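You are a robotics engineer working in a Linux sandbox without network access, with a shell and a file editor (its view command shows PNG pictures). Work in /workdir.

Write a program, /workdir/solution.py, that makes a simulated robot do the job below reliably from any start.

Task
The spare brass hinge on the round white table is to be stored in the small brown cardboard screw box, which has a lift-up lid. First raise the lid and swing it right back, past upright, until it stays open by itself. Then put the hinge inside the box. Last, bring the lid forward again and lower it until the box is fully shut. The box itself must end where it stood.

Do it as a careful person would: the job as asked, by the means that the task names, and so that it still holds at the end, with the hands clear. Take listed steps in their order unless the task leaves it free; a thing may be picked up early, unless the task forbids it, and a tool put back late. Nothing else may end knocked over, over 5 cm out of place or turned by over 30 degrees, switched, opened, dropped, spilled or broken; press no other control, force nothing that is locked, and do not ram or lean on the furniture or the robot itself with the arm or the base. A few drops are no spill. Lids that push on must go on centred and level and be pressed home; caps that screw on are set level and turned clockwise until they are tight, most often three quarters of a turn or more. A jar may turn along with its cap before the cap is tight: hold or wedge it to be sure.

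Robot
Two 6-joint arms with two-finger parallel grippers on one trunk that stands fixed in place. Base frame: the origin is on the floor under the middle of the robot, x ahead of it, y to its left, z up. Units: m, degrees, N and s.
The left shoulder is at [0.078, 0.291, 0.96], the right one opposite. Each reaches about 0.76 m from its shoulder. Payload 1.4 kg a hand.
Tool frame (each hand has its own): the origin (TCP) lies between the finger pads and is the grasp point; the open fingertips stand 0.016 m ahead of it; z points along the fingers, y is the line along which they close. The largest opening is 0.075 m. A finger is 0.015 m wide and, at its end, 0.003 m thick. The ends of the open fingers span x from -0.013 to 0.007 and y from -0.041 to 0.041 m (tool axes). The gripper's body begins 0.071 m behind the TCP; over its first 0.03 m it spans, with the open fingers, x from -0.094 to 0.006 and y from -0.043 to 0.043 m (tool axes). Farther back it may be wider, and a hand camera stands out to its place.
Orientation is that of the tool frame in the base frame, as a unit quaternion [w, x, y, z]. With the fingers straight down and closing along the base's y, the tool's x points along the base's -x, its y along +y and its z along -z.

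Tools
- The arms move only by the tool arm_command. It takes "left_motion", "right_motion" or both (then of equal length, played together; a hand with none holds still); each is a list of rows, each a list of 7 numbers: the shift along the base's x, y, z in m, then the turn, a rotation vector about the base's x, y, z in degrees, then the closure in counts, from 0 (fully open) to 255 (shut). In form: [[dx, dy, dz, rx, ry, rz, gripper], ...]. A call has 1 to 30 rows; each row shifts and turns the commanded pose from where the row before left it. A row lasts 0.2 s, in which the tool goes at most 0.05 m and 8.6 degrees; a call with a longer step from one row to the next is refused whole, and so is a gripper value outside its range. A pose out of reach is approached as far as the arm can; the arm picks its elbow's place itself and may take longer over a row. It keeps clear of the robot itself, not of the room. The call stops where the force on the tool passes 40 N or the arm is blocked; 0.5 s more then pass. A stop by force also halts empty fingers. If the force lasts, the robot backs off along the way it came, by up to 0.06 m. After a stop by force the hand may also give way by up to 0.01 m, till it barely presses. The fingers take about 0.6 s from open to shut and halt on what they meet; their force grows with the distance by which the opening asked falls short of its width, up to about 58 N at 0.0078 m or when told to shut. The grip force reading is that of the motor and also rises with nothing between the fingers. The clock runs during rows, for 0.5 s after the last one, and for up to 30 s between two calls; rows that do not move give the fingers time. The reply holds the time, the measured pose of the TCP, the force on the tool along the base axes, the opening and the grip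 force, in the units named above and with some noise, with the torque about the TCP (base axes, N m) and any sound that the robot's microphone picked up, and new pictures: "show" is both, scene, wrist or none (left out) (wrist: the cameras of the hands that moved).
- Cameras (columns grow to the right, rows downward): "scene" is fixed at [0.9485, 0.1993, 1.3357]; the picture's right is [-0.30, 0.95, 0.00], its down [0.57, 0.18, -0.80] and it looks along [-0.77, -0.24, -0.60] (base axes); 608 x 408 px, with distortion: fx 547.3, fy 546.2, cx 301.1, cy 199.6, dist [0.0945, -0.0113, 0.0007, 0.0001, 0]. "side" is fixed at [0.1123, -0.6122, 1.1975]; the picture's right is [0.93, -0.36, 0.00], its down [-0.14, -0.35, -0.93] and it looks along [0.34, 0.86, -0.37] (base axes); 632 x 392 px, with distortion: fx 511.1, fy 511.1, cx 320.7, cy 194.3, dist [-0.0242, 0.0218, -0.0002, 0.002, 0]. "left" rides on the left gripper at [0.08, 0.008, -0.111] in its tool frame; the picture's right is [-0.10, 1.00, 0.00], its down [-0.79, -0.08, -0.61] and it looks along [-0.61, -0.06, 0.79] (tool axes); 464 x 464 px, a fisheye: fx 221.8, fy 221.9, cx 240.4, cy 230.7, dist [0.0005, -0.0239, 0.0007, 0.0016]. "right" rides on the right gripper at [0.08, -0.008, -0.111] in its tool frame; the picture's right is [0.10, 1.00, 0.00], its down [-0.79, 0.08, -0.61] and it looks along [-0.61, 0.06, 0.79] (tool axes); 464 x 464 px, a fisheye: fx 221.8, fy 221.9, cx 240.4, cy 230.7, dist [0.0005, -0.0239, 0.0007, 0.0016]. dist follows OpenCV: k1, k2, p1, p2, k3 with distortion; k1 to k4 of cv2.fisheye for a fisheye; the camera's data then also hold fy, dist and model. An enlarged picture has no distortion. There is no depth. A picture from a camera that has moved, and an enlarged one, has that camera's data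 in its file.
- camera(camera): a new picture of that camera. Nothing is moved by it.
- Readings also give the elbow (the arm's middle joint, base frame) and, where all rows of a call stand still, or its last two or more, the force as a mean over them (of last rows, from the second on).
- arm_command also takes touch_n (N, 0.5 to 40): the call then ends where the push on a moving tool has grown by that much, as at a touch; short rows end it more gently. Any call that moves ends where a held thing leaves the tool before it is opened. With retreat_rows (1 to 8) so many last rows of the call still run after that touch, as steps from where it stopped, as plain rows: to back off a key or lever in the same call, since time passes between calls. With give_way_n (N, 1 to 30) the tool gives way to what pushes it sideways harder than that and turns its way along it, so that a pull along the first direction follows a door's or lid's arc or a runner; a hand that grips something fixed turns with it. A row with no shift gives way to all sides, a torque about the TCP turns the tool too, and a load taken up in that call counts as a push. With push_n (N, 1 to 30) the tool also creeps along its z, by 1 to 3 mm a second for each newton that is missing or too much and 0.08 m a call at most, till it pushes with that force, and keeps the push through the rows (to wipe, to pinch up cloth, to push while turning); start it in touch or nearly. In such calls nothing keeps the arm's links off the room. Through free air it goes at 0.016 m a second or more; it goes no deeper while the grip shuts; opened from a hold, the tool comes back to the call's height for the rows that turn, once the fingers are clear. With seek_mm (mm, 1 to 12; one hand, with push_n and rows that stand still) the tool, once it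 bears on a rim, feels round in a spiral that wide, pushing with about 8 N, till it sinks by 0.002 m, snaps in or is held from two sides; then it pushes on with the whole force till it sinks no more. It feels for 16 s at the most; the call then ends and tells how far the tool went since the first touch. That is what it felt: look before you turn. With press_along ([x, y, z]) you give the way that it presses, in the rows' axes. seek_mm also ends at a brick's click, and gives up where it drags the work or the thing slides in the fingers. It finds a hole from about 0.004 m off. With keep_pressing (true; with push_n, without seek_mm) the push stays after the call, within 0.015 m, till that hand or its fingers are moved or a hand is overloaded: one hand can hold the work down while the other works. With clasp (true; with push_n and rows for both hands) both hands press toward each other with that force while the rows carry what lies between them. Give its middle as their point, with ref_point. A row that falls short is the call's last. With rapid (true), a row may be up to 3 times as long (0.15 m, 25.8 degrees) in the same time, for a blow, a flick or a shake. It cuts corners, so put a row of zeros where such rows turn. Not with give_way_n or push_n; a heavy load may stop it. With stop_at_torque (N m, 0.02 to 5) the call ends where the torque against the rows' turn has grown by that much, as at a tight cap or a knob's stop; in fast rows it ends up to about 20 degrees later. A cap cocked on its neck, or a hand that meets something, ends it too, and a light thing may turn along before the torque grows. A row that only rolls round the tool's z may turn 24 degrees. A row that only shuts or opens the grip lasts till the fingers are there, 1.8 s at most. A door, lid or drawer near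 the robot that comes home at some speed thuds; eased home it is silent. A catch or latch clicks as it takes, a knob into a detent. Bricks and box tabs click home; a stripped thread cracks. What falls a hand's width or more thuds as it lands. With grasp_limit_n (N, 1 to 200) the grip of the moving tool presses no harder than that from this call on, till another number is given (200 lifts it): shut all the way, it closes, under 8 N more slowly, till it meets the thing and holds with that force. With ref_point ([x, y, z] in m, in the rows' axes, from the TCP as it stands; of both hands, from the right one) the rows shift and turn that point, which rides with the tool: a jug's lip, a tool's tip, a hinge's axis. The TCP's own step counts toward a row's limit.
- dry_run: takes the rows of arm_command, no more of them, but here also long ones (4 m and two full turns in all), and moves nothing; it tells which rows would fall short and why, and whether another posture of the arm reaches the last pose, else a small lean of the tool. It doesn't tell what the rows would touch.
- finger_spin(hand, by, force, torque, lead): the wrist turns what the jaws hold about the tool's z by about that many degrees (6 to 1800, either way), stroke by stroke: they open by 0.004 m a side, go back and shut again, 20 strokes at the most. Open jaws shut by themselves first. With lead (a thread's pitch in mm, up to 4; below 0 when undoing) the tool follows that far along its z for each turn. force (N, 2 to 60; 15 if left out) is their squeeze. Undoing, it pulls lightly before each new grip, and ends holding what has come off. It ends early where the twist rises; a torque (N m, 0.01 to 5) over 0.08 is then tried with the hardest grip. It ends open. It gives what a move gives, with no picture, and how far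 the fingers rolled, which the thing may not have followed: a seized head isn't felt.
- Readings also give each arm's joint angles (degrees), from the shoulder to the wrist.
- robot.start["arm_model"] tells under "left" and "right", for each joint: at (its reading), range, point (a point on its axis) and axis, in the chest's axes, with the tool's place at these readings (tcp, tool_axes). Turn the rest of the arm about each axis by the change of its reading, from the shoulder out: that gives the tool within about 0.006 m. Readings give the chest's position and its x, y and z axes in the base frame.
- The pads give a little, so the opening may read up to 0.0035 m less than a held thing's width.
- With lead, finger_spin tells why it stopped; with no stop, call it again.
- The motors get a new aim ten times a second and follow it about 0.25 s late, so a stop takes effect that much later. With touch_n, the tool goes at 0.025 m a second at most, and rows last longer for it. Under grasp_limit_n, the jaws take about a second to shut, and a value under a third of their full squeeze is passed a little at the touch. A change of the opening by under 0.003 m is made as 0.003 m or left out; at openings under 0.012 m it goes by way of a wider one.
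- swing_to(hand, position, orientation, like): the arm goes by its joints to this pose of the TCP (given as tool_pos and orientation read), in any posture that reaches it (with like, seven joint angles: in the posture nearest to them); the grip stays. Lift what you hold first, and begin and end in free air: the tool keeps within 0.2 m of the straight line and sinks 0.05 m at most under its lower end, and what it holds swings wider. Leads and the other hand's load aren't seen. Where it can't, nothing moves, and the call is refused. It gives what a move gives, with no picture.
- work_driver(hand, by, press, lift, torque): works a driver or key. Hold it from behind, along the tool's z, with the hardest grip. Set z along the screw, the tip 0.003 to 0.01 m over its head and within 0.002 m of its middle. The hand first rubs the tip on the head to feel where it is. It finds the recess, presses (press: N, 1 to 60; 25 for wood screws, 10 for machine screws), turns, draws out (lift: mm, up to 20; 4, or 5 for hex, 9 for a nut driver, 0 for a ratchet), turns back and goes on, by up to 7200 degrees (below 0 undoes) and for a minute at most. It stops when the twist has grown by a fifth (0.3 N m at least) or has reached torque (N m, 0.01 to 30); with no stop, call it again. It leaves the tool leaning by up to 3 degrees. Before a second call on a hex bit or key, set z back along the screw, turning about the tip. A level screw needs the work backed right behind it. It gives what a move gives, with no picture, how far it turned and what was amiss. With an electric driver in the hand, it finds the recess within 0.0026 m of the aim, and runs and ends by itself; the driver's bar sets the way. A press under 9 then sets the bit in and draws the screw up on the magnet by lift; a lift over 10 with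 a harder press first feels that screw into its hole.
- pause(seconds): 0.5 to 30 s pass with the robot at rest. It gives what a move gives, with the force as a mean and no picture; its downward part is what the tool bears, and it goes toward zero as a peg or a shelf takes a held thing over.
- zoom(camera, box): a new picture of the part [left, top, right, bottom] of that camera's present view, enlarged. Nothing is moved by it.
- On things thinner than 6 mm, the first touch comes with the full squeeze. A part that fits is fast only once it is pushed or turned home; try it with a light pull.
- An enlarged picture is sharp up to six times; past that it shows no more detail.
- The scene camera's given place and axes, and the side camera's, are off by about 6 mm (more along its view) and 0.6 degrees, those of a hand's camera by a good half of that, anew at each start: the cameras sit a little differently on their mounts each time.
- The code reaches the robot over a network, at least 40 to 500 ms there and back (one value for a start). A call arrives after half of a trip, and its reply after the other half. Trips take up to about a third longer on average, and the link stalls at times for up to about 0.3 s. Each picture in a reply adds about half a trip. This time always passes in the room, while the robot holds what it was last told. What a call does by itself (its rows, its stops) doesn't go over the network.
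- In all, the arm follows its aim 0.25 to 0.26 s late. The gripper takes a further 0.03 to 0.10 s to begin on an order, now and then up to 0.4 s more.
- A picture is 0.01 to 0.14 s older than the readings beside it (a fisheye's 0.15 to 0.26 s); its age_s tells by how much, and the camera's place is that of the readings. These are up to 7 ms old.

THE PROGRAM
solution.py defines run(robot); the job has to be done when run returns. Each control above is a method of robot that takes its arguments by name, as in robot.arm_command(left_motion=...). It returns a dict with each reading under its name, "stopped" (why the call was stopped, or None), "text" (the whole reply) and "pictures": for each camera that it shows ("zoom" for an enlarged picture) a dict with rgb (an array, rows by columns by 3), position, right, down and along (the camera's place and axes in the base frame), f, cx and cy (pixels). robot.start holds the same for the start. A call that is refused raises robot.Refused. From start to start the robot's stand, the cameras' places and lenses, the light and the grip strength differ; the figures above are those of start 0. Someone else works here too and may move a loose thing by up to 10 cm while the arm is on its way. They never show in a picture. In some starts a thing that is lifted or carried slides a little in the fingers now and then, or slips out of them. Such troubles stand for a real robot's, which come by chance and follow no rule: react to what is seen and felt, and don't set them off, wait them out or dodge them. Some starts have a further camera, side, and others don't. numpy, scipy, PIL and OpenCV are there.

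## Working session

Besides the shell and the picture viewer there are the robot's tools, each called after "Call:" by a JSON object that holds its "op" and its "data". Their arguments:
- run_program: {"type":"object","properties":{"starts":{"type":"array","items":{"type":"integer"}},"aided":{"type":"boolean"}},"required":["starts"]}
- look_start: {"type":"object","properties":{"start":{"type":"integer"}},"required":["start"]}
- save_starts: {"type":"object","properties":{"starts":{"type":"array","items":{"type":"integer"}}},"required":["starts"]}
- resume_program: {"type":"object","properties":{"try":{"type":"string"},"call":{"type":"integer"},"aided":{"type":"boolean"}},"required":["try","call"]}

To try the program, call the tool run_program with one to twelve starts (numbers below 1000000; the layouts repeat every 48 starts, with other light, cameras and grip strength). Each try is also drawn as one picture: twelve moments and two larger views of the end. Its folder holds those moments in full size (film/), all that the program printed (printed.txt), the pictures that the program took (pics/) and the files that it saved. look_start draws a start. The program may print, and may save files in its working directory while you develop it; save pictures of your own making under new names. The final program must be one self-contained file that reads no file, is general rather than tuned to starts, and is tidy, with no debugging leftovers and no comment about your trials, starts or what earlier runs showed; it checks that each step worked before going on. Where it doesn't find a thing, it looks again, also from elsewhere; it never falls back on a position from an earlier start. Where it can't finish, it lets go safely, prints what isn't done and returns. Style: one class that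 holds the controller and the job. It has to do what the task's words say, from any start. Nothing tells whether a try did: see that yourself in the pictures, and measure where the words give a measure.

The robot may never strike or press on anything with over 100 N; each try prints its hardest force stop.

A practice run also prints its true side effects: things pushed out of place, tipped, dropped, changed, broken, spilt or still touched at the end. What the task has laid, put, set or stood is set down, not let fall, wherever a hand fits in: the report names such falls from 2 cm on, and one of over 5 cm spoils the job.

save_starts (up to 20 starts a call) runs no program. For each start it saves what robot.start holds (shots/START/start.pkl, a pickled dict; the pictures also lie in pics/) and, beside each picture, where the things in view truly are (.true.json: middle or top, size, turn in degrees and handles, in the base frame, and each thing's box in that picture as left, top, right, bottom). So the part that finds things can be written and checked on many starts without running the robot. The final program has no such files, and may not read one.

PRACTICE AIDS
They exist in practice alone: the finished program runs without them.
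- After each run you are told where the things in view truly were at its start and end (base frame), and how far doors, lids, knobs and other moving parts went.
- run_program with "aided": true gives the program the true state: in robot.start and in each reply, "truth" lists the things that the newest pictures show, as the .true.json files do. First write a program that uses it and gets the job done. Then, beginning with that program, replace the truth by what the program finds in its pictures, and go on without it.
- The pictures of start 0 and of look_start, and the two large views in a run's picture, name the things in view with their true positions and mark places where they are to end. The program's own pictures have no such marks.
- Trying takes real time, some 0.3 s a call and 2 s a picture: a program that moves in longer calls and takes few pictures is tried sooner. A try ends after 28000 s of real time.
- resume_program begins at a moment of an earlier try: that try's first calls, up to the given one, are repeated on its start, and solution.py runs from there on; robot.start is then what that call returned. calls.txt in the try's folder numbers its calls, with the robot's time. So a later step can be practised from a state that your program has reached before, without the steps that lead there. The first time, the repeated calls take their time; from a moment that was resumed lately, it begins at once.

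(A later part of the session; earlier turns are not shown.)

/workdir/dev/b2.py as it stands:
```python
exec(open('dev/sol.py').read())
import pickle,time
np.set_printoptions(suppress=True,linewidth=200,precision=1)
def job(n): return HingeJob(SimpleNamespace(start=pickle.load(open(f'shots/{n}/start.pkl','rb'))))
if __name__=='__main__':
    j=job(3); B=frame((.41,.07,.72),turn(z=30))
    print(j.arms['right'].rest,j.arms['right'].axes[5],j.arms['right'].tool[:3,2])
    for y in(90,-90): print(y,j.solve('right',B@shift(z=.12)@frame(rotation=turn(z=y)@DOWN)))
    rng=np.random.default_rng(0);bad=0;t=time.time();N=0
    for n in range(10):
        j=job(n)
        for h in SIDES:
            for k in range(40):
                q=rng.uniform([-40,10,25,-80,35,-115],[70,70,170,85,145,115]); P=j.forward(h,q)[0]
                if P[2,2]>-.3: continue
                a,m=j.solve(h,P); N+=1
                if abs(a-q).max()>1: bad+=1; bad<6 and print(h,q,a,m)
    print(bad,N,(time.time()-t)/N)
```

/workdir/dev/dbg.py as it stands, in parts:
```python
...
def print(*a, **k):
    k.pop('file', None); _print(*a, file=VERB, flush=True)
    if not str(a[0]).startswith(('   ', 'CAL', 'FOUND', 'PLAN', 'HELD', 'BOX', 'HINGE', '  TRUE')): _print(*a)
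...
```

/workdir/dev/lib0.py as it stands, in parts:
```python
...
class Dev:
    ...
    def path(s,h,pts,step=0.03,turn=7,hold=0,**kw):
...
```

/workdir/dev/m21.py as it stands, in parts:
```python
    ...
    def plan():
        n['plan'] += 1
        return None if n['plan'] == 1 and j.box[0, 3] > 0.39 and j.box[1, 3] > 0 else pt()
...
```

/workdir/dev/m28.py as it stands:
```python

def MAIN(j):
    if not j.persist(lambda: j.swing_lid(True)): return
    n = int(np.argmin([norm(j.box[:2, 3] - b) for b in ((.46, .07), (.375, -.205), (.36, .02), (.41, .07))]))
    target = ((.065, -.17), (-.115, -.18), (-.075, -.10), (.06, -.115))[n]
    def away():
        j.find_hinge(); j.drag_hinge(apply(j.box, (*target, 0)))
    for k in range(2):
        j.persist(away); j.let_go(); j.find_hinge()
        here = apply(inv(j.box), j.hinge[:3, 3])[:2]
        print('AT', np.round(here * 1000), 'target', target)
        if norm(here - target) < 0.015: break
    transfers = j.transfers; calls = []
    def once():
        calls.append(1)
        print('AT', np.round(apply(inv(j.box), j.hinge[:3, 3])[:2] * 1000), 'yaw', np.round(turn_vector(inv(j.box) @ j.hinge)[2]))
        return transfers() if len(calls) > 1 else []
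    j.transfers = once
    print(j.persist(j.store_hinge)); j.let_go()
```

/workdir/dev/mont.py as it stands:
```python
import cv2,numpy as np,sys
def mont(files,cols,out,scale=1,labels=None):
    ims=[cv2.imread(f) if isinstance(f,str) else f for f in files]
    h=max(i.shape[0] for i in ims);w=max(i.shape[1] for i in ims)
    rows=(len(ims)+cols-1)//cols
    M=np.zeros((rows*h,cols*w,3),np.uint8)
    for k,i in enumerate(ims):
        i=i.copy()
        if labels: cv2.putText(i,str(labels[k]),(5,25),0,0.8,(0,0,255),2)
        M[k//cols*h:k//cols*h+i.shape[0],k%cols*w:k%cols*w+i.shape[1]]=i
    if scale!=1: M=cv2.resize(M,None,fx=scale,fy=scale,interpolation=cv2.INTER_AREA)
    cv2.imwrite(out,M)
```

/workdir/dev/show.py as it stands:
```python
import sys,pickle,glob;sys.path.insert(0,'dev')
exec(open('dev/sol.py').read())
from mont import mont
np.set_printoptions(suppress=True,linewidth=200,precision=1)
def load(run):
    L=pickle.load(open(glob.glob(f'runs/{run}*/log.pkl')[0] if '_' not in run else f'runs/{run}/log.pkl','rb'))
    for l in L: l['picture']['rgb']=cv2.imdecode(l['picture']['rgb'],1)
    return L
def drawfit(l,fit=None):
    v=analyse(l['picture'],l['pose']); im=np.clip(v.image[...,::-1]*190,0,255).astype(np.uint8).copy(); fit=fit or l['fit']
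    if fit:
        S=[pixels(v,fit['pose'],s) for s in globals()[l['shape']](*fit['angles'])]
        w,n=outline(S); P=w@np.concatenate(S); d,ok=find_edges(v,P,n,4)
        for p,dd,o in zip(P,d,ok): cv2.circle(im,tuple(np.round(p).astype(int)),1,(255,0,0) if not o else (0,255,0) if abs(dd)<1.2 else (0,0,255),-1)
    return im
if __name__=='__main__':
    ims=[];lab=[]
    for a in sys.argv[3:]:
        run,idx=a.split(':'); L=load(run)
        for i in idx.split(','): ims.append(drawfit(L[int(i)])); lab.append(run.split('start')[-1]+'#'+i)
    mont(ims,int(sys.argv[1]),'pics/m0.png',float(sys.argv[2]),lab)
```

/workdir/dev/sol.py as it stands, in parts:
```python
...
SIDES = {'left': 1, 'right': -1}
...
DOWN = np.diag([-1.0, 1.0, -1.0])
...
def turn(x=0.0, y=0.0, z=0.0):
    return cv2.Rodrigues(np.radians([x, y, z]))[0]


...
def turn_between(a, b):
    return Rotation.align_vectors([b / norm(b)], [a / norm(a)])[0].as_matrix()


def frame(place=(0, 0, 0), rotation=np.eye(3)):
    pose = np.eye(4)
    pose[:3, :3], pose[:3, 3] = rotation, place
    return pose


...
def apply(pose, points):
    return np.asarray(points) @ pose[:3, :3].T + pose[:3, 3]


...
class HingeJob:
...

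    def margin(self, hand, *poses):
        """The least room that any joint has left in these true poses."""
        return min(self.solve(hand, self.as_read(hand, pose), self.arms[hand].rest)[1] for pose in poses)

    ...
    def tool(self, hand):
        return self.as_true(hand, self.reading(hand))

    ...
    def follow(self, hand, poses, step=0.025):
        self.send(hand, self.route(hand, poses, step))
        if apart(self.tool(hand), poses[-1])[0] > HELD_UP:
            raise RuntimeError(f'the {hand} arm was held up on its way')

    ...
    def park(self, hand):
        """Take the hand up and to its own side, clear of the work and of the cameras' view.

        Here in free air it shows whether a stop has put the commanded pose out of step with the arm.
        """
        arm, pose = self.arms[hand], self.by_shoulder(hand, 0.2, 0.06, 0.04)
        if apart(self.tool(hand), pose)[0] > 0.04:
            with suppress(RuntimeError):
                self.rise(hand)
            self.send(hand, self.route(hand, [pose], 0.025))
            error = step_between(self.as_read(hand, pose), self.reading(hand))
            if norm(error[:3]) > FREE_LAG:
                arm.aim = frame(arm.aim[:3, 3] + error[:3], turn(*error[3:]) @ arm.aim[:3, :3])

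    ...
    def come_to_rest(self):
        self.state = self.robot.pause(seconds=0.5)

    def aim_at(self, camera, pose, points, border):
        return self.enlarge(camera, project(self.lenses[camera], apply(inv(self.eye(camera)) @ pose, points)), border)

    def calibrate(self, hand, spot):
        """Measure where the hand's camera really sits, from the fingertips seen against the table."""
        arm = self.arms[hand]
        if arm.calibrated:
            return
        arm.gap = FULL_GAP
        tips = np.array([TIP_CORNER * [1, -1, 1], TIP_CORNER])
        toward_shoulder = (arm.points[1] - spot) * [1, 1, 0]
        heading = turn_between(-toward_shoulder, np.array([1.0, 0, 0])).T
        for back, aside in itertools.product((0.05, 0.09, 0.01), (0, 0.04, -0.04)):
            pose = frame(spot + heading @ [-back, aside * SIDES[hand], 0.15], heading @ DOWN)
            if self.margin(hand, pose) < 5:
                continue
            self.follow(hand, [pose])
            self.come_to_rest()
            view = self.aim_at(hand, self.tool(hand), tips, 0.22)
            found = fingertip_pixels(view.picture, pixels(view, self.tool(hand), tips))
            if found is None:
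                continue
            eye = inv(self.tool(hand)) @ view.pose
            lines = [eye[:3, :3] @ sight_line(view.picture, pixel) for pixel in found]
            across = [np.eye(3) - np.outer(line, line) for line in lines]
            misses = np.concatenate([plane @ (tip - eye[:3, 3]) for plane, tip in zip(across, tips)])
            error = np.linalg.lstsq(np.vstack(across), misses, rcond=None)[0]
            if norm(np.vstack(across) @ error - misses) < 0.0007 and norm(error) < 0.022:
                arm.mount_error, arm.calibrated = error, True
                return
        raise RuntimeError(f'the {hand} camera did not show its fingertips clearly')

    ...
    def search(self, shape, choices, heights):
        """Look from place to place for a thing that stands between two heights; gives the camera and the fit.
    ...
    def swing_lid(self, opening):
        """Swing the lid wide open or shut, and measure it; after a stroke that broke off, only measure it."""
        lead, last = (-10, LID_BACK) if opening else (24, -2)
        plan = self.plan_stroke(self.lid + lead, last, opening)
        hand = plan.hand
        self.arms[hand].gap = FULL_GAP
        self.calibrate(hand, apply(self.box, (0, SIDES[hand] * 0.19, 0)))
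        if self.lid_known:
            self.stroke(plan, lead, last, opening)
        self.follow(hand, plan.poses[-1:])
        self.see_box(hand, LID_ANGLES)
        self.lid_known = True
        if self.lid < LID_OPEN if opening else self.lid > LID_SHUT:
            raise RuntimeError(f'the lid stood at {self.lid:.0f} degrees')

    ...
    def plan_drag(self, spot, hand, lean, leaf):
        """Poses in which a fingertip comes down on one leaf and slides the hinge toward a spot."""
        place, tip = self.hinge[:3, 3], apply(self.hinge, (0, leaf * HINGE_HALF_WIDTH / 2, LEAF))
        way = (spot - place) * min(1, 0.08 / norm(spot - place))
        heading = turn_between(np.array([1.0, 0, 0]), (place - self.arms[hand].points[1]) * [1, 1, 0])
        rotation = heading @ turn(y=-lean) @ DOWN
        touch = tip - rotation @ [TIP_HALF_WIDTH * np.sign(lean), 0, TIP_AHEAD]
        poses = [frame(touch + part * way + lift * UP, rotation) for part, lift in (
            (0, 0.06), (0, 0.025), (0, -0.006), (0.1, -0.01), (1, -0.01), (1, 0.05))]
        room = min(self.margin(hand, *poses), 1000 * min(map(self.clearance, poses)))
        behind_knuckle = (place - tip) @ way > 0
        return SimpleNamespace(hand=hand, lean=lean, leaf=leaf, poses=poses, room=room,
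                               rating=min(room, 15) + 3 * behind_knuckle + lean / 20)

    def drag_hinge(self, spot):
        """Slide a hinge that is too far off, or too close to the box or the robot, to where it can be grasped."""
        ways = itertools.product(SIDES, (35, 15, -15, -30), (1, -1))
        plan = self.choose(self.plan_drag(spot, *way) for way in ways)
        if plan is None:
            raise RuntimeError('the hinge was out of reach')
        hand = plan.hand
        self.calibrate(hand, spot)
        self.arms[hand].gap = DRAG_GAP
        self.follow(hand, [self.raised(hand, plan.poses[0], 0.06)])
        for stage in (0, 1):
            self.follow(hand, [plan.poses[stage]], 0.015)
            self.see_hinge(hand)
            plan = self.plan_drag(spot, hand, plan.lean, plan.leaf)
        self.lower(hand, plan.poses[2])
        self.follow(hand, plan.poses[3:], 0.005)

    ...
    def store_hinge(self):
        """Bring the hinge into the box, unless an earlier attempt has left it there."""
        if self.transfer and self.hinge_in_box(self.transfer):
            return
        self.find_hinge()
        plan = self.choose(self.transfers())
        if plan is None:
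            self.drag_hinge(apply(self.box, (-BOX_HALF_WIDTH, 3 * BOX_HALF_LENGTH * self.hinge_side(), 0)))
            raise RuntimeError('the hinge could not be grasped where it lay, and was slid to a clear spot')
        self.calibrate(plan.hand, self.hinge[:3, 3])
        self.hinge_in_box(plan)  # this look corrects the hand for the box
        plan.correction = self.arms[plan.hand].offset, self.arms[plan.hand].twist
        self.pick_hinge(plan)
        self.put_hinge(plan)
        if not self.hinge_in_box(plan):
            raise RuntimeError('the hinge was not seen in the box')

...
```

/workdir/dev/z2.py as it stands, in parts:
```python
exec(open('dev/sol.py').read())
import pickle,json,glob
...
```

Call:
{"op": "run_program", "data": {"starts": [0,1,2,3], "aided": true}}

```text
start 0: the program ran to its end; ended at 432 s after 581 calls; force stops 0; side effects: none; picture: runs/048_start0/film.png
truly, at the start (base frame, m): screw box lid middle [0.458, 0.069, 0.771], turned to -0.0 degrees (shut 0.0, open 150.0); hinge middle [0.52, -0.076, 0.723], turned 90.0 degrees; brown screw box middle [0.46, 0.07, 0.745], turned 120.0 degrees; screw box flap middle [0.496, 0.091, 0.77], turned to 4.0 degrees (shut 90.0, open 0.0)
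truly, at the end (base frame, m): screw box lid middle [0.406, 0.038, 0.788], turned to 148.6 degrees (shut 0.0, open 150.0); hinge middle [0.448, 0.063, 0.735], turned -150.0 degrees; brown screw box middle [0.46, 0.07, 0.745], turned 120.0 degrees; corner block middle [0.13, -0.645, 0.822], turned 98.0 degrees; short rail middle [0.41, -0.65, 0.81], turned -179.0 degrees; long rail middle [0.565, -0.531, 0.83], turned 180.0 degrees; screw box flap middle [0.373, 0.019, 0.811], turned to 0.9 degrees (shut 90.0, open 0.0); long rail middle [0.58, -0.528, 0.81], turned -180.0 degrees; wood screw middle [0.423, 0.082, 0.727], turned -58.0 degrees; wood screw middle [0.442, 0.09, 0.727], turned -61.0 degrees; wood screw middle [0.459, 0.1, 0.727], turned -59.0 degrees; corner block middle [0.055, -0.65, 0.822], turned 85.0 degrees; wood screw middle [0.448, 0.098, 0.726], turned 121.0 degrees; wood screw middle [0.433, 0.084, 0.726], turned 121.0 degrees; wood screw middle [0.468, 0.105, 0.726], turned 121.0 degrees
truly, parts that move: screw box lid turns from 0 (shut) to 150 (open) degrees: -0 at the start, -0 to 148.6 on the way, 148.6 at the end; screw box flap turns from 90 (shut) to 0 (open) degrees: 4 at the start, 0.8 to 4 on the way, 0.9 at the end
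show its fingertips clearly.
DRAG right 35 -1 28
Setback: the right camera did not show its fingertips clearly.
DRAG right 35 -1 28
Setback: the right camera did not show its fingertips clearly.
DRAG right 35 1 20
Setback: the right camera did not show its fingertips clearly.
DRAG right 35 -1 28
Setback: the right camera did not show its fingertips clearly.
DRAG right 35 -1 28
Setback: the right camera did not show its fingertips clearly.
DRAG right 35 -1 20
Setback: the right camera did not show its fingertips clearly.
DRAG right 35 1 28
Setback: the right camera did not show its fingertips clearly.
DRAG right 35 -1 28
Setback: the right camera did not show its fingertips clearly.
DRAG right 35 1 20
Setback: the right camera did not show its fingertips clearly.
DRAG right 35 -1 28
Setback: the right camera did not show its fingertips clearly.
DRAG right 35 -1 28
Setback: the right camera did not show its fingertips clearly.
DRAG right 35 1 20
Setback: the right camera did not show its fingertips clearly.
AT [ -24. -168.] target (0.065, -0.17)
DRAG right 35 -1 28
Setback: the right camera did not show its fingertips clearly.
DRAG right 35 1 28
Setback: the right camera did not show its fingertips clearly.
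DRAG right 35 1 20
Setback: the right camera did not show its fingertips clearly.
DRAG right 35 -1 28
Setback: the right camera did not show its fingertips clearly.
DRAG right 35 -1 28
Setback: the right camera did not show its fingertips clearly.
DRAG right 35 1 20
Setback: the right camera did not show its fingertips clearly.
DRAG right 35 -1 28
Setback: the right camera did not show its fingertips clearly.
DRAG right 35 -1 28
Setback: the right camera did not show its fingertips clearly.
DRAG right 35 1 20
Setback: the right camera did not show its fingertips clearly.
DRAG right 35 -1 28
Setback: the right camera did not show its fingertips clearly.
DRAG right 35 -1 28
Setback: the right camera did not show its fingertips clearly.
DRAG right 35 1 20
Setback: the right camera did not show its fingertips clearly.
DRAG right 35 -1 28
Setback: the right camera did not show its fingertips clearly.
DRAG right 35 -1 28
Setback: the right camera did not show its fingertips clearly.
DRAG right 35 1 20
Setback: the right camera did not show its fingertips clearly.
AT [ -24. -168.] target (0.065, -0.17)
AT [ -24. -168.] yaw -31.0
DRAG right 35 1 49
Setback: the hinge could not be grasped where it lay, and was slid to a clear spot.
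AT [ -16. -170.] yaw -31.0
True

start 1: the program ran to its end; ended at 608 s after 626 calls; force stops 0; side effects: none; picture: runs/048_start1/film.png
truly, at the start (base frame, m): screw box lid middle [0.372, -0.204, 0.771], turned to -0.0 degrees (shut 0.0, open 150.0); hinge middle [0.314, -0.351, 0.723], turned 45.0 degrees; brown screw box middle [0.375, -0.205, 0.745], turned 75.0 degrees; screw box flap middle [0.415, -0.216, 0.77], turned to 4.0 degrees (shut 90.0, open 0.0)
truly, at the end (base frame, m): screw box lid middle [0.315, -0.19, 0.791], turned to 142.9 degrees (shut 0.0, open 150.0); hinge middle [0.362, -0.2, 0.735], turned 166.0 degrees; brown screw box middle [0.374, -0.205, 0.745], turned 76.0 degrees; screw box flap middle [0.281, -0.181, 0.817], turned to 1.4 degrees (shut 90.0, open 0.0); wood screw middle [0.352, -0.229, 0.727], turned 76.0 degrees; wood screw middle [0.372, -0.232, 0.727], turned 77.0 degrees; wood screw middle [0.342, -0.225, 0.726], turned -105.0 degrees; wood screw middle [0.362, -0.232, 0.726], turned -106.0 degrees; wood screw middle [0.391, -0.239, 0.727], turned 75.0 degrees; wood screw middle [0.382, -0.233, 0.726], turned -106.0 degrees; wood screw middle [0.366, -0.176, 0.726], turned 76.0 degrees; wood screw middle [0.386, -0.177, 0.726], turned 77.0 degrees; wood screw middle [0.405, -0.186, 0.726], turned 76.0 degrees; wood screw middle [0.357, -0.171, 0.727], turned -103.0 degrees; wood screw middle [0.375, -0.178, 0.727], turned -106.0 degrees; wood screw middle [0.395, -0.183, 0.727], turned -104.0 degrees
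truly, parts that move: screw box lid turns from 0 (shut) to 150 (open) degrees: -0 at the start, -0 to 142.9 on the way, 142.9 at the end; screw box flap turns from 90 (shut) to 0 (open) degrees: 4 at the start, 1.3 to 4 on the way, 1.4 at the end
STROKE left (70, 68) 23
LID 143.9
DRAG right -30 -1 19
Setback: the right arm stopped: out of reach.
DRAG right -30 -1 19
Setback: the right arm stopped: out of reach.
DRAG right -30 -1 19
Setback: the right arm stopped: out of reach.
DRAG right -30 -1 19
Setback: the right arm stopped: out of reach.
DRAG right -30 -1 19
Setback: the right arm stopped: out of reach.
DRAG right -30 -1 19
Setback: the right arm stopped: out of reach.
DRAG right -30 -1 19
Setback: the right arm stopped: out of reach.
DRAG right -30 -1 19
Setback: the right arm stopped: out of reach.
DRAG right -30 -1 19
Setback: the right arm stopped: out of reach.
DRAG right -30 -1 19
Setback: the right arm stopped: out of reach.
DRAG right -30 -1 19
Setback: the right arm stopped: out of reach.
DRAG right -30 -1 19
Setback: the right arm stopped: out of reach.
DRAG right -30 1 19
Setback: the right arm stopped: out of reach.
DRAG right -30 -1 19
Setback: the right arm stopped: out of reach.
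DRAG right -30 -1 19
Setback: the right arm stopped: out of reach.
AT [ -27. -168.] target (-0.115, -0.18)
DRAG right -30 -1 19
Setback: the right arm stopped: out of reach.
DRAG right -30 -1 19
Setback: the right arm stopped: out of reach.
DRAG right -30 -1 19
Setback: the right arm stopped: out of reach.
DRAG right -30 -1 19
Setback: the right arm stopped: out of reach.
DRAG right -30 -1 19
Setback: the right arm stopped: out of reach.
DRAG right -30 1 19
Setback: the right arm stopped: out of reach.
DRAG right -30 1 19
Setback: the right arm stopped: out of reach.
DRAG right -30 -1 19
Setback: the right arm stopped: out of reach.
DRAG right -30 -1 19
Setback: the right arm stopped: out of reach.
DRAG right -30 -1 19
Setback: the right arm stopped: out of reach.
DRAG right -30 -1 19
Setback: the right arm stopped: out of reach.
DRAG right -30 -1 19
Setback: the right arm stopped: out of reach.
DRAG right -30 -1 19
Setback: the right arm stopped: out of reach.
DRAG right -30 -1 19
Setback: the right arm stopped: out of reach.
DRAG right -30 1 19
Setback: the right arm stopped: out of reach.
AT [ -26. -168.] target (-0.115, -0.18)
AT [ -27. -168.] yaw 150.0
DRAG right -15 -1 37
Setback: the hinge could not be grasped where it lay, and was slid to a clear spot.
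AT [ -30. -168.] yaw 150.0
True

start 2: the program ran to its end; ended at 242 s after 208 calls; force stops 0; side effects: none; picture: runs/048_start2/film.png
truly, at the start (base frame, m): screw box lid middle [0.358, 0.019, 0.771], turned to -0.0 degrees (shut 0.0, open 150.0); hinge middle [0.42, -0.126, 0.723], turned 90.0 degrees; brown screw box middle [0.36, 0.02, 0.745], turned 120.0 degrees; screw box flap middle [0.396, 0.041, 0.77], turned to 4.0 degrees (shut 90.0, open 0.0)
truly, at the end (base frame, m): screw box lid middle [0.305, -0.013, 0.787], turned to 150.0 degrees (shut 0.0, open 150.0); hinge middle [0.35, 0.011, 0.735], turned -150.0 degrees; brown screw box middle [0.36, 0.019, 0.745], turned 120.0 degrees; long rail middle [0.465, -0.581, 0.83], turned 180.0 degrees; long rail middle [0.48, -0.578, 0.81], turned -180.0 degrees; screw box flap middle [0.273, -0.032, 0.809], turned to 0.3 degrees (shut 90.0, open 0.0); short rail middle [0.31, -0.7, 0.81], turned -179.0 degrees; wood screw middle [0.36, 0.05, 0.727], turned -59.0 degrees; wood screw middle [0.342, 0.039, 0.727], turned -61.0 degrees; wood screw middle [0.368, 0.055, 0.726], turned 121.0 degrees; wood screw middle [0.324, 0.032, 0.727], turned -59.0 degrees; wood screw middle [0.349, 0.048, 0.726], turned 121.0 degrees; wood screw middle [0.334, 0.034, 0.726], turned 120.0 degrees; wood screw middle [0.361, -0.013, 0.727], turned 121.0 degrees; wood screw middle [0.352, -0.016, 0.726], turned -61.0 degrees; wood screw middle [0.386, 0.005, 0.726], turned -61.0 degrees
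truly, parts that move: screw box lid turns from 0 (shut) to 150 (open) degrees: -0 at the start, -0 to 150 on the way, 150 at the end; screw box flap turns from 90 (shut) to 0 (open) degrees: 4 at the start, 0.1 to 4 on the way, 0.3 at the end
STROKE left (62, 50) 7
LID 151.0
DRAG right -15 -1 15
AT [ -70. -109.] target (-0.075, -0.1)
AT [ -70. -109.] yaw -33.0
DRAG right 35 -1 24
Setback: the hinge could not be grasped where it lay, and was slid to a clear spot.
AT [ -32. -170.] yaw -28.0
True

start 3: the program ran to its end; ended at 410 s after 256 calls; force stops 0; side effects: none; picture: runs/048_start3/film.png
truly, at the start (base frame, m): screw box lid middle [0.408, 0.069, 0.771], turned to -0.0 degrees (shut 0.0, open 150.0); hinge middle [0.47, -0.076, 0.723], turned 90.0 degrees; brown screw box middle [0.41, 0.07, 0.745], turned 120.0 degrees; screw box flap middle [0.446, 0.091, 0.77], turned to 4.0 degrees (shut 90.0, open 0.0)
truly, at the end (base frame, m): screw box lid middle [0.361, 0.036, 0.787], turned to 149.7 degrees (shut 0.0, open 150.0); hinge middle [0.411, 0.05, 0.748], turned -159.0 degrees; brown screw box middle [0.413, 0.071, 0.745], turned 124.0 degrees; long rail middle [0.515, -0.531, 0.83], turned 180.0 degrees; long rail middle [0.53, -0.528, 0.81], turned -180.0 degrees; short rail middle [0.36, -0.65, 0.81], turned -179.0 degrees; wood screw middle [0.408, 0.11, 0.727], turned -49.0 degrees; wood screw middle [0.387, 0.094, 0.727], turned -59.0 degrees; screw box flap middle [0.329, 0.014, 0.81], turned to 0.5 degrees (shut 90.0, open 0.0); wood screw middle [0.412, 0.114, 0.727], turned 137.0 degrees; wood screw middle [0.4, 0.105, 0.727], turned 125.0 degrees; wood screw middle [0.376, 0.079, 0.727], turned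 -55.0 degrees; corner block middle [0.08, -0.645, 0.822], turned 98.0 degrees; wood screw middle [0.385, 0.083, 0.727], turned 123.0 degrees; wood screw middle [0.407, 0.032, 0.727], turned -56.0 degrees; wood screw middle [0.449, 0.061, 0.727], turned 122.0 degrees
truly, parts that move: screw box lid turns from 0 (shut) to 150 (open) degrees: -0 at the start, -0 to 149.7 on the way, 149.7 at the end; screw box flap turns from 90 (shut) to 0 (open) degrees: 4 at the start, 0.4 to 4 on the way, 0.5 at the end
STROKE left (70, 62) 7
LID 150.0
DRAG right 35 -1 33
Setback: the right camera did not show its fingertips clearly.
DRAG right 35 -1 33
AT [  50. -134.] target (0.06, -0.115)
DRAG right 35 -1 27
AT [  61. -129.] target (0.06, -0.115)
AT [  61. -129.] yaw -25.0
DRAG right 35 1 18
Setback: the hinge could not be grasped where it lay, and was slid to a clear spot.
AT [   7. -160.] yaw -20.0
Setback: the right arm stopped: stopped in row 12 (right hand): the held thing left the tool; the commanded pose is now the measured one.
True
```

```bash
cd /workdir; grep -v "fit#" runs/048_start1/verbose.txt | grep -B4 -m1 "FAIL drag" | cut -c1-170; grep -v "fit#" runs/048_start3/verbose.txt | tail -22 | cut -c1-190; k=$(grep -o "keep#[0-9]*" runs/048_start3/verbose.txt | tail -1 | cut -d# -f2); python3 dev/show.py 3 1.0 048_start3:$((k-3)),$((k-2)),$k
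```

```text
   dry 3 ["right hand would fall short: row 16, 17, 18, 19 (row 16: the arm would meet the robot's body; short by 0.005 m", "right hand would fall short: row 14 (row 14: 
DRAG right -30 -1 19
   go r t=65 [-165.  -178.3  150. ] err [39.7 -1.5 43.1] [-0.1 -0.4  5.4] lag [0. 0. 0. 0. 0. 0.] Fz 0.6 gap 0.0749
   FAIL calibrate the right arm stopped: out of reach
   FAIL drag_hinge the right arm stopped: out of reach
   corr right [-0.3  0.5 -2.2] [-0.5 -0.3 -0. ] tot [ -8.8 -11.  -14.5] [-1.1 -2.8 -1. ]
   go r t=343 [  -4.1 -163.7   38.6] err [-3.6  1.8 -5.4] [-0.1  0.9  0.2] lag [-0.4  0.2  0.2 -0.4 -0.1 -0.2] Fz 0.2 gap 0.0277
   corr right [0.6 0.6 0.5] [-1.1  1.1  0. ] tot [ -8.6 -10.1 -14. ] [-2.6 -2.4 -1. ]
   low 1.3,-0,21 0.6,-1,19 -0.5,-1,17 -0.6,-0,15 -1.5,-0,11 -0.9,-0,7 -0.4,-0,7 0.1,-0,6 0.4,-0,6 0.4,0,6 0.4,-0,6 Fz 5.6
   go r t=365 [  -5.1 -163.3   58.6] err [-5.2  0.8 -8.5] [0.1 1.6 0.1] lag [-0.3 -1.9  0.7 -0.3 -0.3 -0.1] Fz -2.2 gap 0.0056
HELD [ 3.6  0.3 19.5] [-0.5 -9.4 -0.1] 0.0056
  TRUE picked lid [149.2] [0.4] box [[0.409, 0.069, 0.745], 121.0, 0] hinge [[0.479, -0.057, 0.754], 101.0, 1]
   go r t=373 [  -5.4 -116.4  106.7] err [-5.2 -0.8 -6.4] [-0.2  1.2  0. ] lag [ 0.2 -1.1 -0.1 -0.6 -0.4 -0.1] Fz -1.9 gap 0.0056
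HELD [ 2.2  1.3 19.8] [ 0.9 -8.   0.1] 0.0056
   go r t=378 [ -3.4   2.2 108.6] err [-1.5 -7.  -1.2] [0.4 0.2 0.2] lag [0. 0. 0. 0. 0. 0.] Fz 0.0 gap 0.0
   FAIL put_hinge the right arm stopped: stopped in row 12 (right hand): the held thing left the tool; the commanded pose is now the measured one
Setback: the right arm stopped: stopped in row 12 (right hand): the held thing left the tool; the commanded pose is now the measured one.
   go r t=385 [-17.9 -13.3 160.2] err [-1.9  0.3 -3.6] [-0.2  0.7 -0.1] lag [-0.3 -1.1 -0.4  0.1 -0.3 -0.4] Fz -2.2 gap 0.0129
  TRUE let go lid [149.7] [0.5] box [[0.413, 0.071, 0.745], 124.0, 0] hinge [[0.411, 0.05, 0.748], -159.0, 34]
BOX [0.405, 0.065, 0.707] yaw 34.6 149.9 scene off [2.7 4.3]
   go r t=397 [ -4.8   2.1 138. ] err [-0.2  0.   0.7] [-0.   0.1 -0.2] lag [ 0.2  0.7 -0.3  0.1 -0.4 -0.4] Fz -0.1 gap 0.0129
   corr right [ 0.1 -0.6 -0.3] [ 0.  -0.3 -0.1] tot [ -8.7 -11.4 -11.7] [-0.8 -2.9 -1.2]
   BRASS True
   keep#40
True
   go r t=404 [-19.1  -7.6 190.5] err [ 0.1  0.6 -2.6] [-0.1  0.2  0.1] lag [-0.3 -1.  -0.4  0.4 -0.4 -0.2] Fz -0.8 gap 0.0129
  TRUE let go lid [149.7] [0.5] box [[0.413, 0.071, 0.745], 124.0, 0] hinge [[0.411, 0.05, 0.748], -159.0, 34]
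```

View /workdir/pics/m0.png

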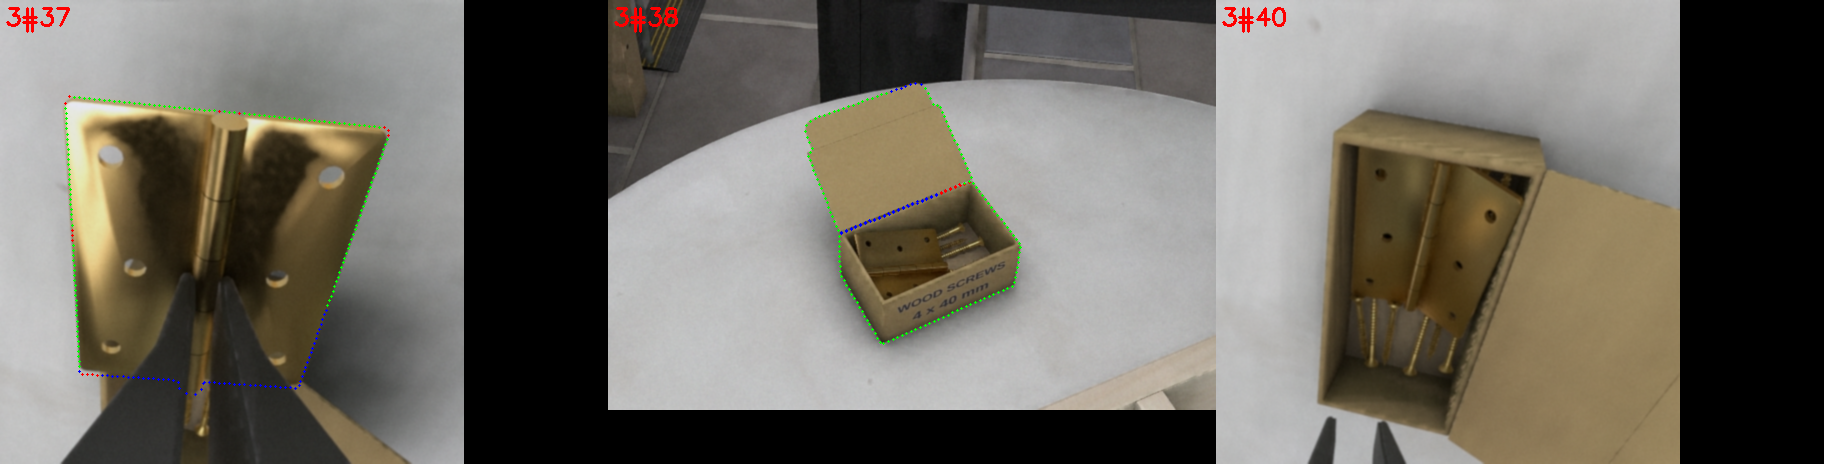

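```bash
cd /workdir; python3 - <<'E'
import glob,re
tot=0
for f in sorted(glob.glob('runs/0[2-4]*_start*/verbose.txt')):
    L=open(f).read().split('\n'); tot+=1
    for i,l in enumerate(L):
        if l.startswith('Setback') and ('left the tool' in l or 'was empty' in l or 'sit well' in l):
            go=[x for x in L[max(0,i-6):i] if x.strip().startswith(('go','low'))]
            m=re.search(r'\[(.*?)\] err \[(.*?)\]',go[-1]) if go else None
            pos=[round(float(a)+float(b)) for a,b in zip(m[1].split(),m[2].split())] if m else go and go[-1][:30]
            tr=[x for x in L[i:i+12] if 'TRUE' in x]
            br=[x for x in L[i:i+25] if 'BRASS' in x]
            print(f[5:-12].ljust(14),l[9:20] if 'tool' not in l else 'slip',pos,tr[0].split('hinge')[-1] if tr else '',br[0].strip() if br else '')
print(tot)
E
cat dev/m23.py
```

```text
021_start6     slip [-28, -180, 54]  [[0.416, -0.129, 0.723], 90.0, 0] BRASS 0.02
031_start12    slip [-32, -163, 84]  [[0.5, -0.098, 0.723], 163.0, 0] BRASS False
031_start12    slip [-38, -180, 52]  [[0.494, -0.098, 0.723], 162.0, 0] BRASS False
031_start12    slip [-4, -1, 107]  [[0.455, 0.068, 0.733], -149.0, 25] 
031_start17    slip [-20, -178, 52]  [[0.315, -0.347, 0.723], 44.0, 0] BRASS False
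033_start32    slip [24, -185, 55]  [[0.519, -0.048, 0.723], 71.0, 0] BRASS False
033_start33    slip [-1, -230, 60]  [[0.322, -0.424, 0.723], 3.0, 0] BRASS False
033_start33    slip [1, -230, 58]  [[0.32, -0.421, 0.723], 4.0, 0] BRASS False
033_start33    slip [-3, -227, 52]  [[0.321, -0.42, 0.723], 4.0, 0] 
034_start30    slip [-5, -8, 107]  [[0.368, -0.2, 0.755], 140.0, 47] BRASS True
035_start1     slip [-34, -169, 58]  [[0.313, -0.351, 0.723], 44.0, 0] BRASS False
035_start2     slip [1, -108, 97]  [[0.403, -0.069, 0.723], -141.0, 0] BRASS False
036_start4     slip [-26, -157, 99]  [[0.511, -0.062, 0.723], 97.0, 0] BRASS False
041_start12    slip [-6, -124, 101]  [[0.503, -0.049, 0.723], -172.0, 0] BRASS False
042_start12    slip [-11, -148, 55]  [[0.507, -0.07, 0.723], 90.0, 0] BRASS False
042_start12    slip [-7, -123, 104]  [[0.507, -0.056, 0.723], -176.0, 0] BRASS False
044_start1023  slip [-9, -126, 103]  [[0.458, -0.052, 0.723], -171.0, 0] BRASS False
048_start3     slip [-5, -5, 107]  [[0.411, 0.05, 0.748], -159.0, 34] BRASS True
103
import os
def MAIN(j):
    n = int(os.getcwd().split('start')[-1]) if 'start' in os.getcwd() else int(abs(j.state['left_tool_pos'][0]) * 1e4)
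    along = ALONG[n % len(ALONG)]
    sg, done = j.see_grasp, []
    def see_grasp(plan):
        sg(plan)
        if 'put_hinge' in j.stack and not done:
            done.append(1); h = plan.hand
            side = np.sign(apply(inv(j.box), j.tool(h)[:3, 3])[1])
            j.follow(h, [j.box @ shift(0, side * along, 0.089) @ plan.bed @ plan.held], 0.01)
            j.grip(h, 0.013); j.grip(h, 0)
            j.come_to_rest()
            T = {t['name']: t for c in j.fixed_cameras + [h] for t in j.robot.camera(camera=c)['truth']}
            print('DROP', along, T.get('hinge', {}).get('centre'), T.get('hinge', {}).get('yaw'), T.get('hinge', {}).get('tilt'))
            raise RuntimeError('dropped')
    j.see_grasp = see_grasp
    j.run()
ALONG = [0.09, 0.075, 0.062, 0.08, 0.07]
```

```bash
cd /workdir; grep -v "fit#" runs/034_start30/verbose.txt | tail -24 | cut -c1-190; grep -h -E "DROP" -A6 runs/0*/printed.txt | cut -c1-150 | head -70
```

```text
   go r t=332 [  1.2 -33.6 160. ] err [-0.5 -0.3  2. ] [0. 0. 0.] lag [ 0.  -0.4 -0.4 -0.  -0.3  0. ] Fz -1.6 gap 0.05
   go r t=336 [ -47.  -192.1  293.3] err [-0.3  0.5  2.5] [-0.  -0.   0.1] lag [-0.3 -0.7  0.1 -0.2  0.3  0.2] Fz -1.6 gap 0.05
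  TRUE let go lid [150.0] [2.3] box [[0.376, -0.19, 0.745], 75.0, 0] hinge [[0.358, -0.205, 0.747], 162.0, 25]
BOX [0.372, -0.186, 0.707] yaw -14.8 148.8 scene off [14.4  0.4]
   dry 1 ['every row is in reach']
STROKE left (70, 68) 25
CAL left [0.5 2.2 3.3]
   go l t=344 [-96.1 112.8 128.9] err [-0.4  0.3 -1.7] [0.2 0.5 0.4] lag [ 0.2  0.6  0.2  0.  -0.6 -0.3] Fz 1.1 gap 0.075
   corr left [-5.   2.2  0.9] [ 0.2 -0.1  1.7] tot [ -0.5   7.4 -15.8] [ 1.6 -1.7  0.1]
   go l t=347 [-96.2  82.8  97.8] err [ 1.   0.3 -0. ] [-0.1  0.2  0.3] lag [ 0.3  0.6 -0.5  0.1  0.2 -0.3] Fz 2.6 gap 0.075
   corr left [-0.1 -0.2 -0.8] [ 0.1 -0.3  0.2] tot [ -0.6   7.2 -16.6] [ 1.6 -2.   0.3]
   go l t=350 [-96.2  67.8  97.8] err [ 1.7 -0.   0. ] [-0.  -0.1  0.4] lag [ 0.3  0.7 -0.5  0.2  0.  -0.2] Fz 2.9 gap 0.075
   go l t=352 [-96.2  42.8  97.8] err [ 1.   0.3 -0.3] [-0.   0.   0.3] lag [ 0.3  0.6 -0.5  0.   0.2 -0.1] Fz 2.2 gap 0.075
   go l t=362 [11.3 43.5 90.2] err [ 1.1 -1.8  9. ] [-0.8 -1.  -0.6] lag [-0.3  1.4 -0.3  0.   0.2 -0.3] Fz 4.5 gap 0.0749
   go l t=365 [  8.7 103.5 108.8] err [-0.1 -0.1 -3. ] [0.2 0.3 0.4] lag [-0.2 -1.   0.3  0.7 -0.7 -0.6] Fz -2.6 gap 0.075
   go l t=366 [ -2.7 114.6 160.7] err [-0.1 -0.1 -1.9] [0.3 0.2 0.4] lag [-0.2 -0.7  0.1  0.7 -0.8 -0.5] Fz -1.3 gap 0.075
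   corr left [ 7.3 -2.1 -0.1] [ 0.3  0.8 -2.9] tot [  6.    3.3 -16.7] [ 2.1 -1.3 -2.6]
LID -0.3
  TRUE  lid [-0.0] [2.4] box [[0.374, -0.192, 0.745], 78.0, 0] hinge [[0.356, -0.207, 0.747], 165.0, 25]
   go l t=374 [-232.6  486.6  293.3] err [ 0.6 -0.2 -0.4] [-0.2  0.3 -0.1] lag [-0.3  0.3 -0.2  0.2  0.3 -0.2] Fz -3.0 gap 0.075
  TRUE let go lid [-0.0] [2.4] box [[0.374, -0.192, 0.745], 78.0, 0] hinge [[0.356, -0.207, 0.747], 165.0, 25]
BOX [0.37, -0.187, 0.707] yaw -12.7 0.3 scene off [13.4  2.4]
BOX ok
The hinge is in the shut box.
DROP 0.09 [0.32, -0.274, 0.723] 169.0 0
Setback: dropped.
Setback: a pose is beyond the reach of the left arm.
Setback: a pose is beyond the reach of the left arm.
Setback: a pose is beyond the reach of the left arm.
Not done: putting the hinge into the box, shutting the lid, leaving the box where it stood
--
DROP 0.075 [0.384, -0.069, 0.723] -153.0 0
Setback: dropped.
Setback: a pose is beyond the reach of the right arm.
Setback: a pose is beyond the reach of the right arm.
Setback: the left arm stopped: out of reach.
Not done: putting the hinge into the box, shutting the lid, leaving the box where it stood
--
DROP 0.062 [0.451, -0.013, 0.723] -147.0 0
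Setback: dropped.
Setback: a pose is beyond the reach of the left arm.
Not done: putting the hinge into the box, shutting the lid, leaving the box where it stood
--
DROP 0.038 [0.359, -0.005, 0.743] -150.0 25
Setback: dropped.
Setback: a pose is beyond the reach of the left arm.
Setback: a pose is beyond the reach of the left arm.
Setback: a pose is beyond the reach of the left arm.
Not done: putting the hinge into the box, shutting the lid, leaving the box where it stood
--
DROP 0.025 [0.43, 0.06, 0.743] 30.0 25
Setback: dropped.
Not done: putting the hinge into the box, shutting the lid, leaving the box where it stood
--
DROP 0.09 [0.337, -0.288, 0.723] 159.0 0
Setback: dropped.
Setback: the right arm stopped: stopped in row 12 (right hand): the held thing left the tool; the commanded pose is now the measured one.
Setback: the box had been pushed aside.
Setback: the box had been pushed aside.
Setback: the box had been pushed aside.
Setback: the box had been pushed aside.
--
DROP 0.075 [0.396, -0.065, 0.723] -147.0 0
Setback: dropped.
Setback: the lid was out of reach.
Setback: the lid was out of reach.
Setback: the lid was out of reach.
Setback: the lid was out of reach.
Setback: the lid was out of reach.
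--
DROP 0.038 [0.362, -0.009, 0.752] -151.0 36
Setback: dropped.
STROKE right (62, 50) 10
LID -0.4
The hinge is in the shut box.
--
DROP 0.09 [0.488, -0.014, 0.723] -151.0 0
Setback: dropped.
Setback: the hinge was out of reach.
Setback: the hinge was out of reach.
Setback: the hinge was out of reach.
Setback: the hinge was out of reach.
Setback: the hinge was out of reach.
--
DROP 0.075 [0.331, -0.284, 0.723] 163.0 0
Setback: dropped.
STROKE left (70, 68) 17
LID -0.6
The hinge is in the shut box.
--
DROP 0.062 [0.404, -0.064, 0.723] -148.0 0
Setback: dropped.
Setback: the right arm stopped: stopped in row 6 (right hand): the held thing left the tool; the commanded pose is now the measured one.
STROKE right (62, 50) 10
```

```bash
cd /workdir; python3 - <<'E'
import sys;sys.path.insert(0,'dev')
from b2 import *
for n in range(4):
  b,f=[((.46,.07),30),((.375,-.205),-15),((.36,.02),30),((.41,.07),30)][n]
  j=job(n); j.box=frame((*b,.72),turn(z=f))
  for hand in SIDES:
    arm=j.arms[hand]; spot=apply(j.box,(0,SIDES[hand]*.19,0)); ts=(arm.points[1]-spot)*[1,1,0]
    heading = turn_between(-ts, np.array([1.0, 0, 0])).T
    print(n,hand,round(norm(ts),3),[round(j.margin(hand,frame(spot + heading @ [-back, aside * SIDES[hand], 0.15], heading @ DOWN))) for back, aside in itertools.product((0.05, 0.09, 0.01,0.13), (0, 0.04, -0.04))])
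E
```

```text
0 left 0.293 [37, 37, 37, 38, 38, 38, 34, 34, 34, 38, 38, 38]
0 right 0.517 [-90, -90, -90, 12, 11, 11, -90, -90, -90, 21, 21, 21]
1 left 0.466 [15, 14, 14, 23, 23, 23, -90, -90, -90, 29, 29, 29]
1 right 0.261 [38, 38, 38, 38, 38, 39, 36, 36, 36, 34, 35, 35]
2 left 0.216 [38, 38, 38, 33, 34, 34, 38, 38, 38, 26, 27, 27]
2 right 0.405 [26, 26, 26, 31, 31, 31, 20, 19, 19, 35, 35, 35]
3 left 0.244 [38, 38, 38, 38, 38, 38, 37, 37, 37, 31, 32, 32]
3 right 0.47 [13, 13, 13, 22, 22, 22, -90, -90, -90, 28, 28, 28]
```

```bash
cd /workdir; python3 - <<'E'
p='dev/sol.py'; s=open(p).read()
def rep(a,b,n=1):
    global s
    assert s.count(a)==n,(s.count(a),a)
    s=s.replace(a,b)
rep('''    def calibrate(self, hand, spot):
        """Measure where the hand's camera really sits, from the fingertips seen against the table."""
''','''    def calibrate(self, hand):
        """Measure where the hand's camera really sits, from the fingertips seen against the table beside the box."""
''')
rep("""        toward_shoulder = (arm.points[1] - spot) * [1, 1, 0]
        heading = turn_between(-toward_shoulder, np.array([1.0, 0, 0])).T
        for back, aside in itertools.product((0.05, 0.09, 0.01), (0, 0.04, -0.04)):
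""","""        spot = apply(self.box, (0, SIDES[hand] * 0.19, 0))
        heading = self.heading(hand, spot)
        for back, aside in itertools.product((0.05, 0.09, 0.01, 0.13), (0, 0.04, -0.04)):
""")
rep("""            self.follow(hand, [pose])
            self.come_to_rest()
            view = self.aim_at(hand, self.tool(hand), tips, 0.22)
""","""            with suppress(RuntimeError):
                self.follow(hand, [pose])
            self.come_to_rest()
            view = self.aim_at(hand, self.tool(hand), tips, 0.22)
""")
rep("""        heading = turn_between(np.array([1.0, 0, 0]), (place - self.arms[hand].points[1]) * [1, 1, 0])
        rotation = heading @ turn(y=-lean) @ DOWN
""","""        rotation = self.heading(hand, place) @ turn(y=-lean) @ DOWN
""")
rep('''    def margin(self, hand, *poses):
''','''    def heading(self, hand, place):
        """The turn about the upright with which an arm faces a place."""
        x, y, _ = place - self.arms[hand].points[1]
        return turn(z=np.degrees(np.arctan2(y, x)))

    def margin(self, hand, *poses):
''')
rep("self.calibrate(hand, apply(self.box, (0, SIDES[hand] * 0.19, 0)))","self.calibrate(hand)",2)
rep("self.calibrate(hand, spot)","self.calibrate(hand)")
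rep("self.calibrate(plan.hand, self.hinge[:3, 3])","self.calibrate(plan.hand)")
open(p,'w').write(s)
E
sed -i 's/if not j.persist(lambda: j.swing_lid(True)): return/if not j.persist(lambda: j.swing_lid(True)): return\n    globals()["ATTEMPTS"] = 5/' dev/m28.py
cat dev/sol.py dev/dbg.py dev/m28.py > solution.py
```

```text
(no output)
```

Call:
{"op": "run_program", "data": {"starts": [0,1], "aided": true}}

```text
start 0: the program ran to its end; ended at 347 s after 336 calls; force stops 0; side effects: none; picture: runs/049_start0/film.png
truly, at the start (base frame, m): screw box lid middle [0.458, 0.069, 0.771], turned to -0.0 degrees (shut 0.0, open 150.0); hinge middle [0.52, -0.076, 0.723], turned 90.0 degrees; brown screw box middle [0.46, 0.07, 0.745], turned 120.0 degrees; screw box flap middle [0.496, 0.091, 0.77], turned to 4.0 degrees (shut 90.0, open 0.0)
truly, at the end (base frame, m): screw box lid middle [0.407, 0.038, 0.788], turned to 148.4 degrees (shut 0.0, open 150.0); hinge middle [0.472, 0.077, 0.735], turned 30.0 degrees; brown screw box middle [0.461, 0.07, 0.745], turned 120.0 degrees; corner block middle [0.13, -0.645, 0.822], turned 98.0 degrees; short rail middle [0.41, -0.65, 0.81], turned -179.0 degrees; long rail middle [0.565, -0.531, 0.83], turned 180.0 degrees; screw box flap middle [0.375, 0.02, 0.811], turned to 0.9 degrees (shut 90.0, open 0.0); long rail middle [0.58, -0.528, 0.81], turned -180.0 degrees; wood screw middle [0.424, 0.083, 0.727], turned -58.0 degrees; wood screw middle [0.443, 0.09, 0.727], turned -61.0 degrees; wood screw middle [0.46, 0.101, 0.727], turned -59.0 degrees; corner block middle [0.055, -0.65, 0.822], turned 85.0 degrees; wood screw middle [0.45, 0.098, 0.726], turned 121.0 degrees;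 wood screw middle [0.434, 0.085, 0.726], turned 120.0 degrees; wood screw middle [0.469, 0.106, 0.726], turned 121.0 degrees
truly, parts that move: screw box lid turns from 0 (shut) to 150 (open) degrees: -0 at the start, -0 to 148.4 on the way, 148.4 at the end; screw box flap turns from 90 (shut) to 0 (open) degrees: 4 at the start, 0.8 to 4 on the way, 0.9 at the end
STROKE left (70, 68) 21
LID 148.6
DRAG right 35 1 28
Setback: the hinge no longer lay where it had been seen.
DRAG right 35 1 44
AT [  23. -211.] target (0.065, -0.17)
DRAG right 35 1 36
AT [  64. -180.] target (0.065, -0.17)
AT [  64. -180.] yaw 85.0
DRAG right 35 -1 17
Setback: the hinge could not be grasped where it lay, and was slid to a clear spot.
AT [   4. -174.] yaw 69.0
True

start 1: the program ran to its end; ended at 356 s after 306 calls; force stops 0; side effects: none; picture: runs/049_start1/film.png
truly, at the start (base frame, m): screw box lid middle [0.372, -0.204, 0.771], turned to -0.0 degrees (shut 0.0, open 150.0); hinge middle [0.314, -0.351, 0.723], turned 45.0 degrees; brown screw box middle [0.375, -0.205, 0.745], turned 75.0 degrees; screw box flap middle [0.415, -0.216, 0.77], turned to 4.0 degrees (shut 90.0, open 0.0)
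truly, at the end (base frame, m): screw box lid middle [0.314, -0.191, 0.791], turned to 142.9 degrees (shut 0.0, open 150.0); hinge middle [0.361, -0.202, 0.735], turned 166.0 degrees; brown screw box middle [0.374, -0.206, 0.745], turned 76.0 degrees; screw box flap middle [0.281, -0.183, 0.817], turned to 1.8 degrees (shut 90.0, open 0.0); wood screw middle [0.352, -0.23, 0.727], turned 77.0 degrees; wood screw middle [0.372, -0.233, 0.727], turned 77.0 degrees; wood screw middle [0.342, -0.226, 0.726], turned -105.0 degrees; wood screw middle [0.362, -0.233, 0.726], turned -106.0 degrees; wood screw middle [0.391, -0.239, 0.727], turned 75.0 degrees; wood screw middle [0.382, -0.234, 0.726], turned -105.0 degrees; wood screw middle [0.365, -0.177, 0.726], turned 76.0 degrees; wood screw middle [0.385, -0.178, 0.726], turned 77.0 degrees; wood screw middle [0.404, -0.186, 0.726], turned 77.0 degrees; wood screw middle [0.356, -0.171, 0.727], turned -103.0 degrees; wood screw middle [0.375, -0.179, 0.727], turned -105.0 degrees; wood screw middle [0.394, -0.184, 0.727], turned -103.0 degrees
truly, parts that move: screw box lid turns from 0 (shut) to 150 (open) degrees: -0 at the start, -0 to 142.9 on the way, 142.9 at the end; screw box flap turns from 90 (shut) to 0 (open) degrees: 4 at the start, 1.8 to 4 on the way, 1.8 at the end
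STROKE left (70, 68) 23
LID 143.5
DRAG right -30 -1 19
Setback: the hinge no longer lay where it had been seen.
DRAG right -15 -1 27
AT [ -69. -192.] target (-0.115, -0.18)
DRAG right -30 -1 22
AT [-124. -170.] target (-0.115, -0.18)
AT [-124. -170.] yaw 113.0
DRAG right -30 1 23
Setback: the hinge could not be grasped where it lay, and was slid to a clear spot.
AT [ -60. -167.] yaw 116.0
True
```

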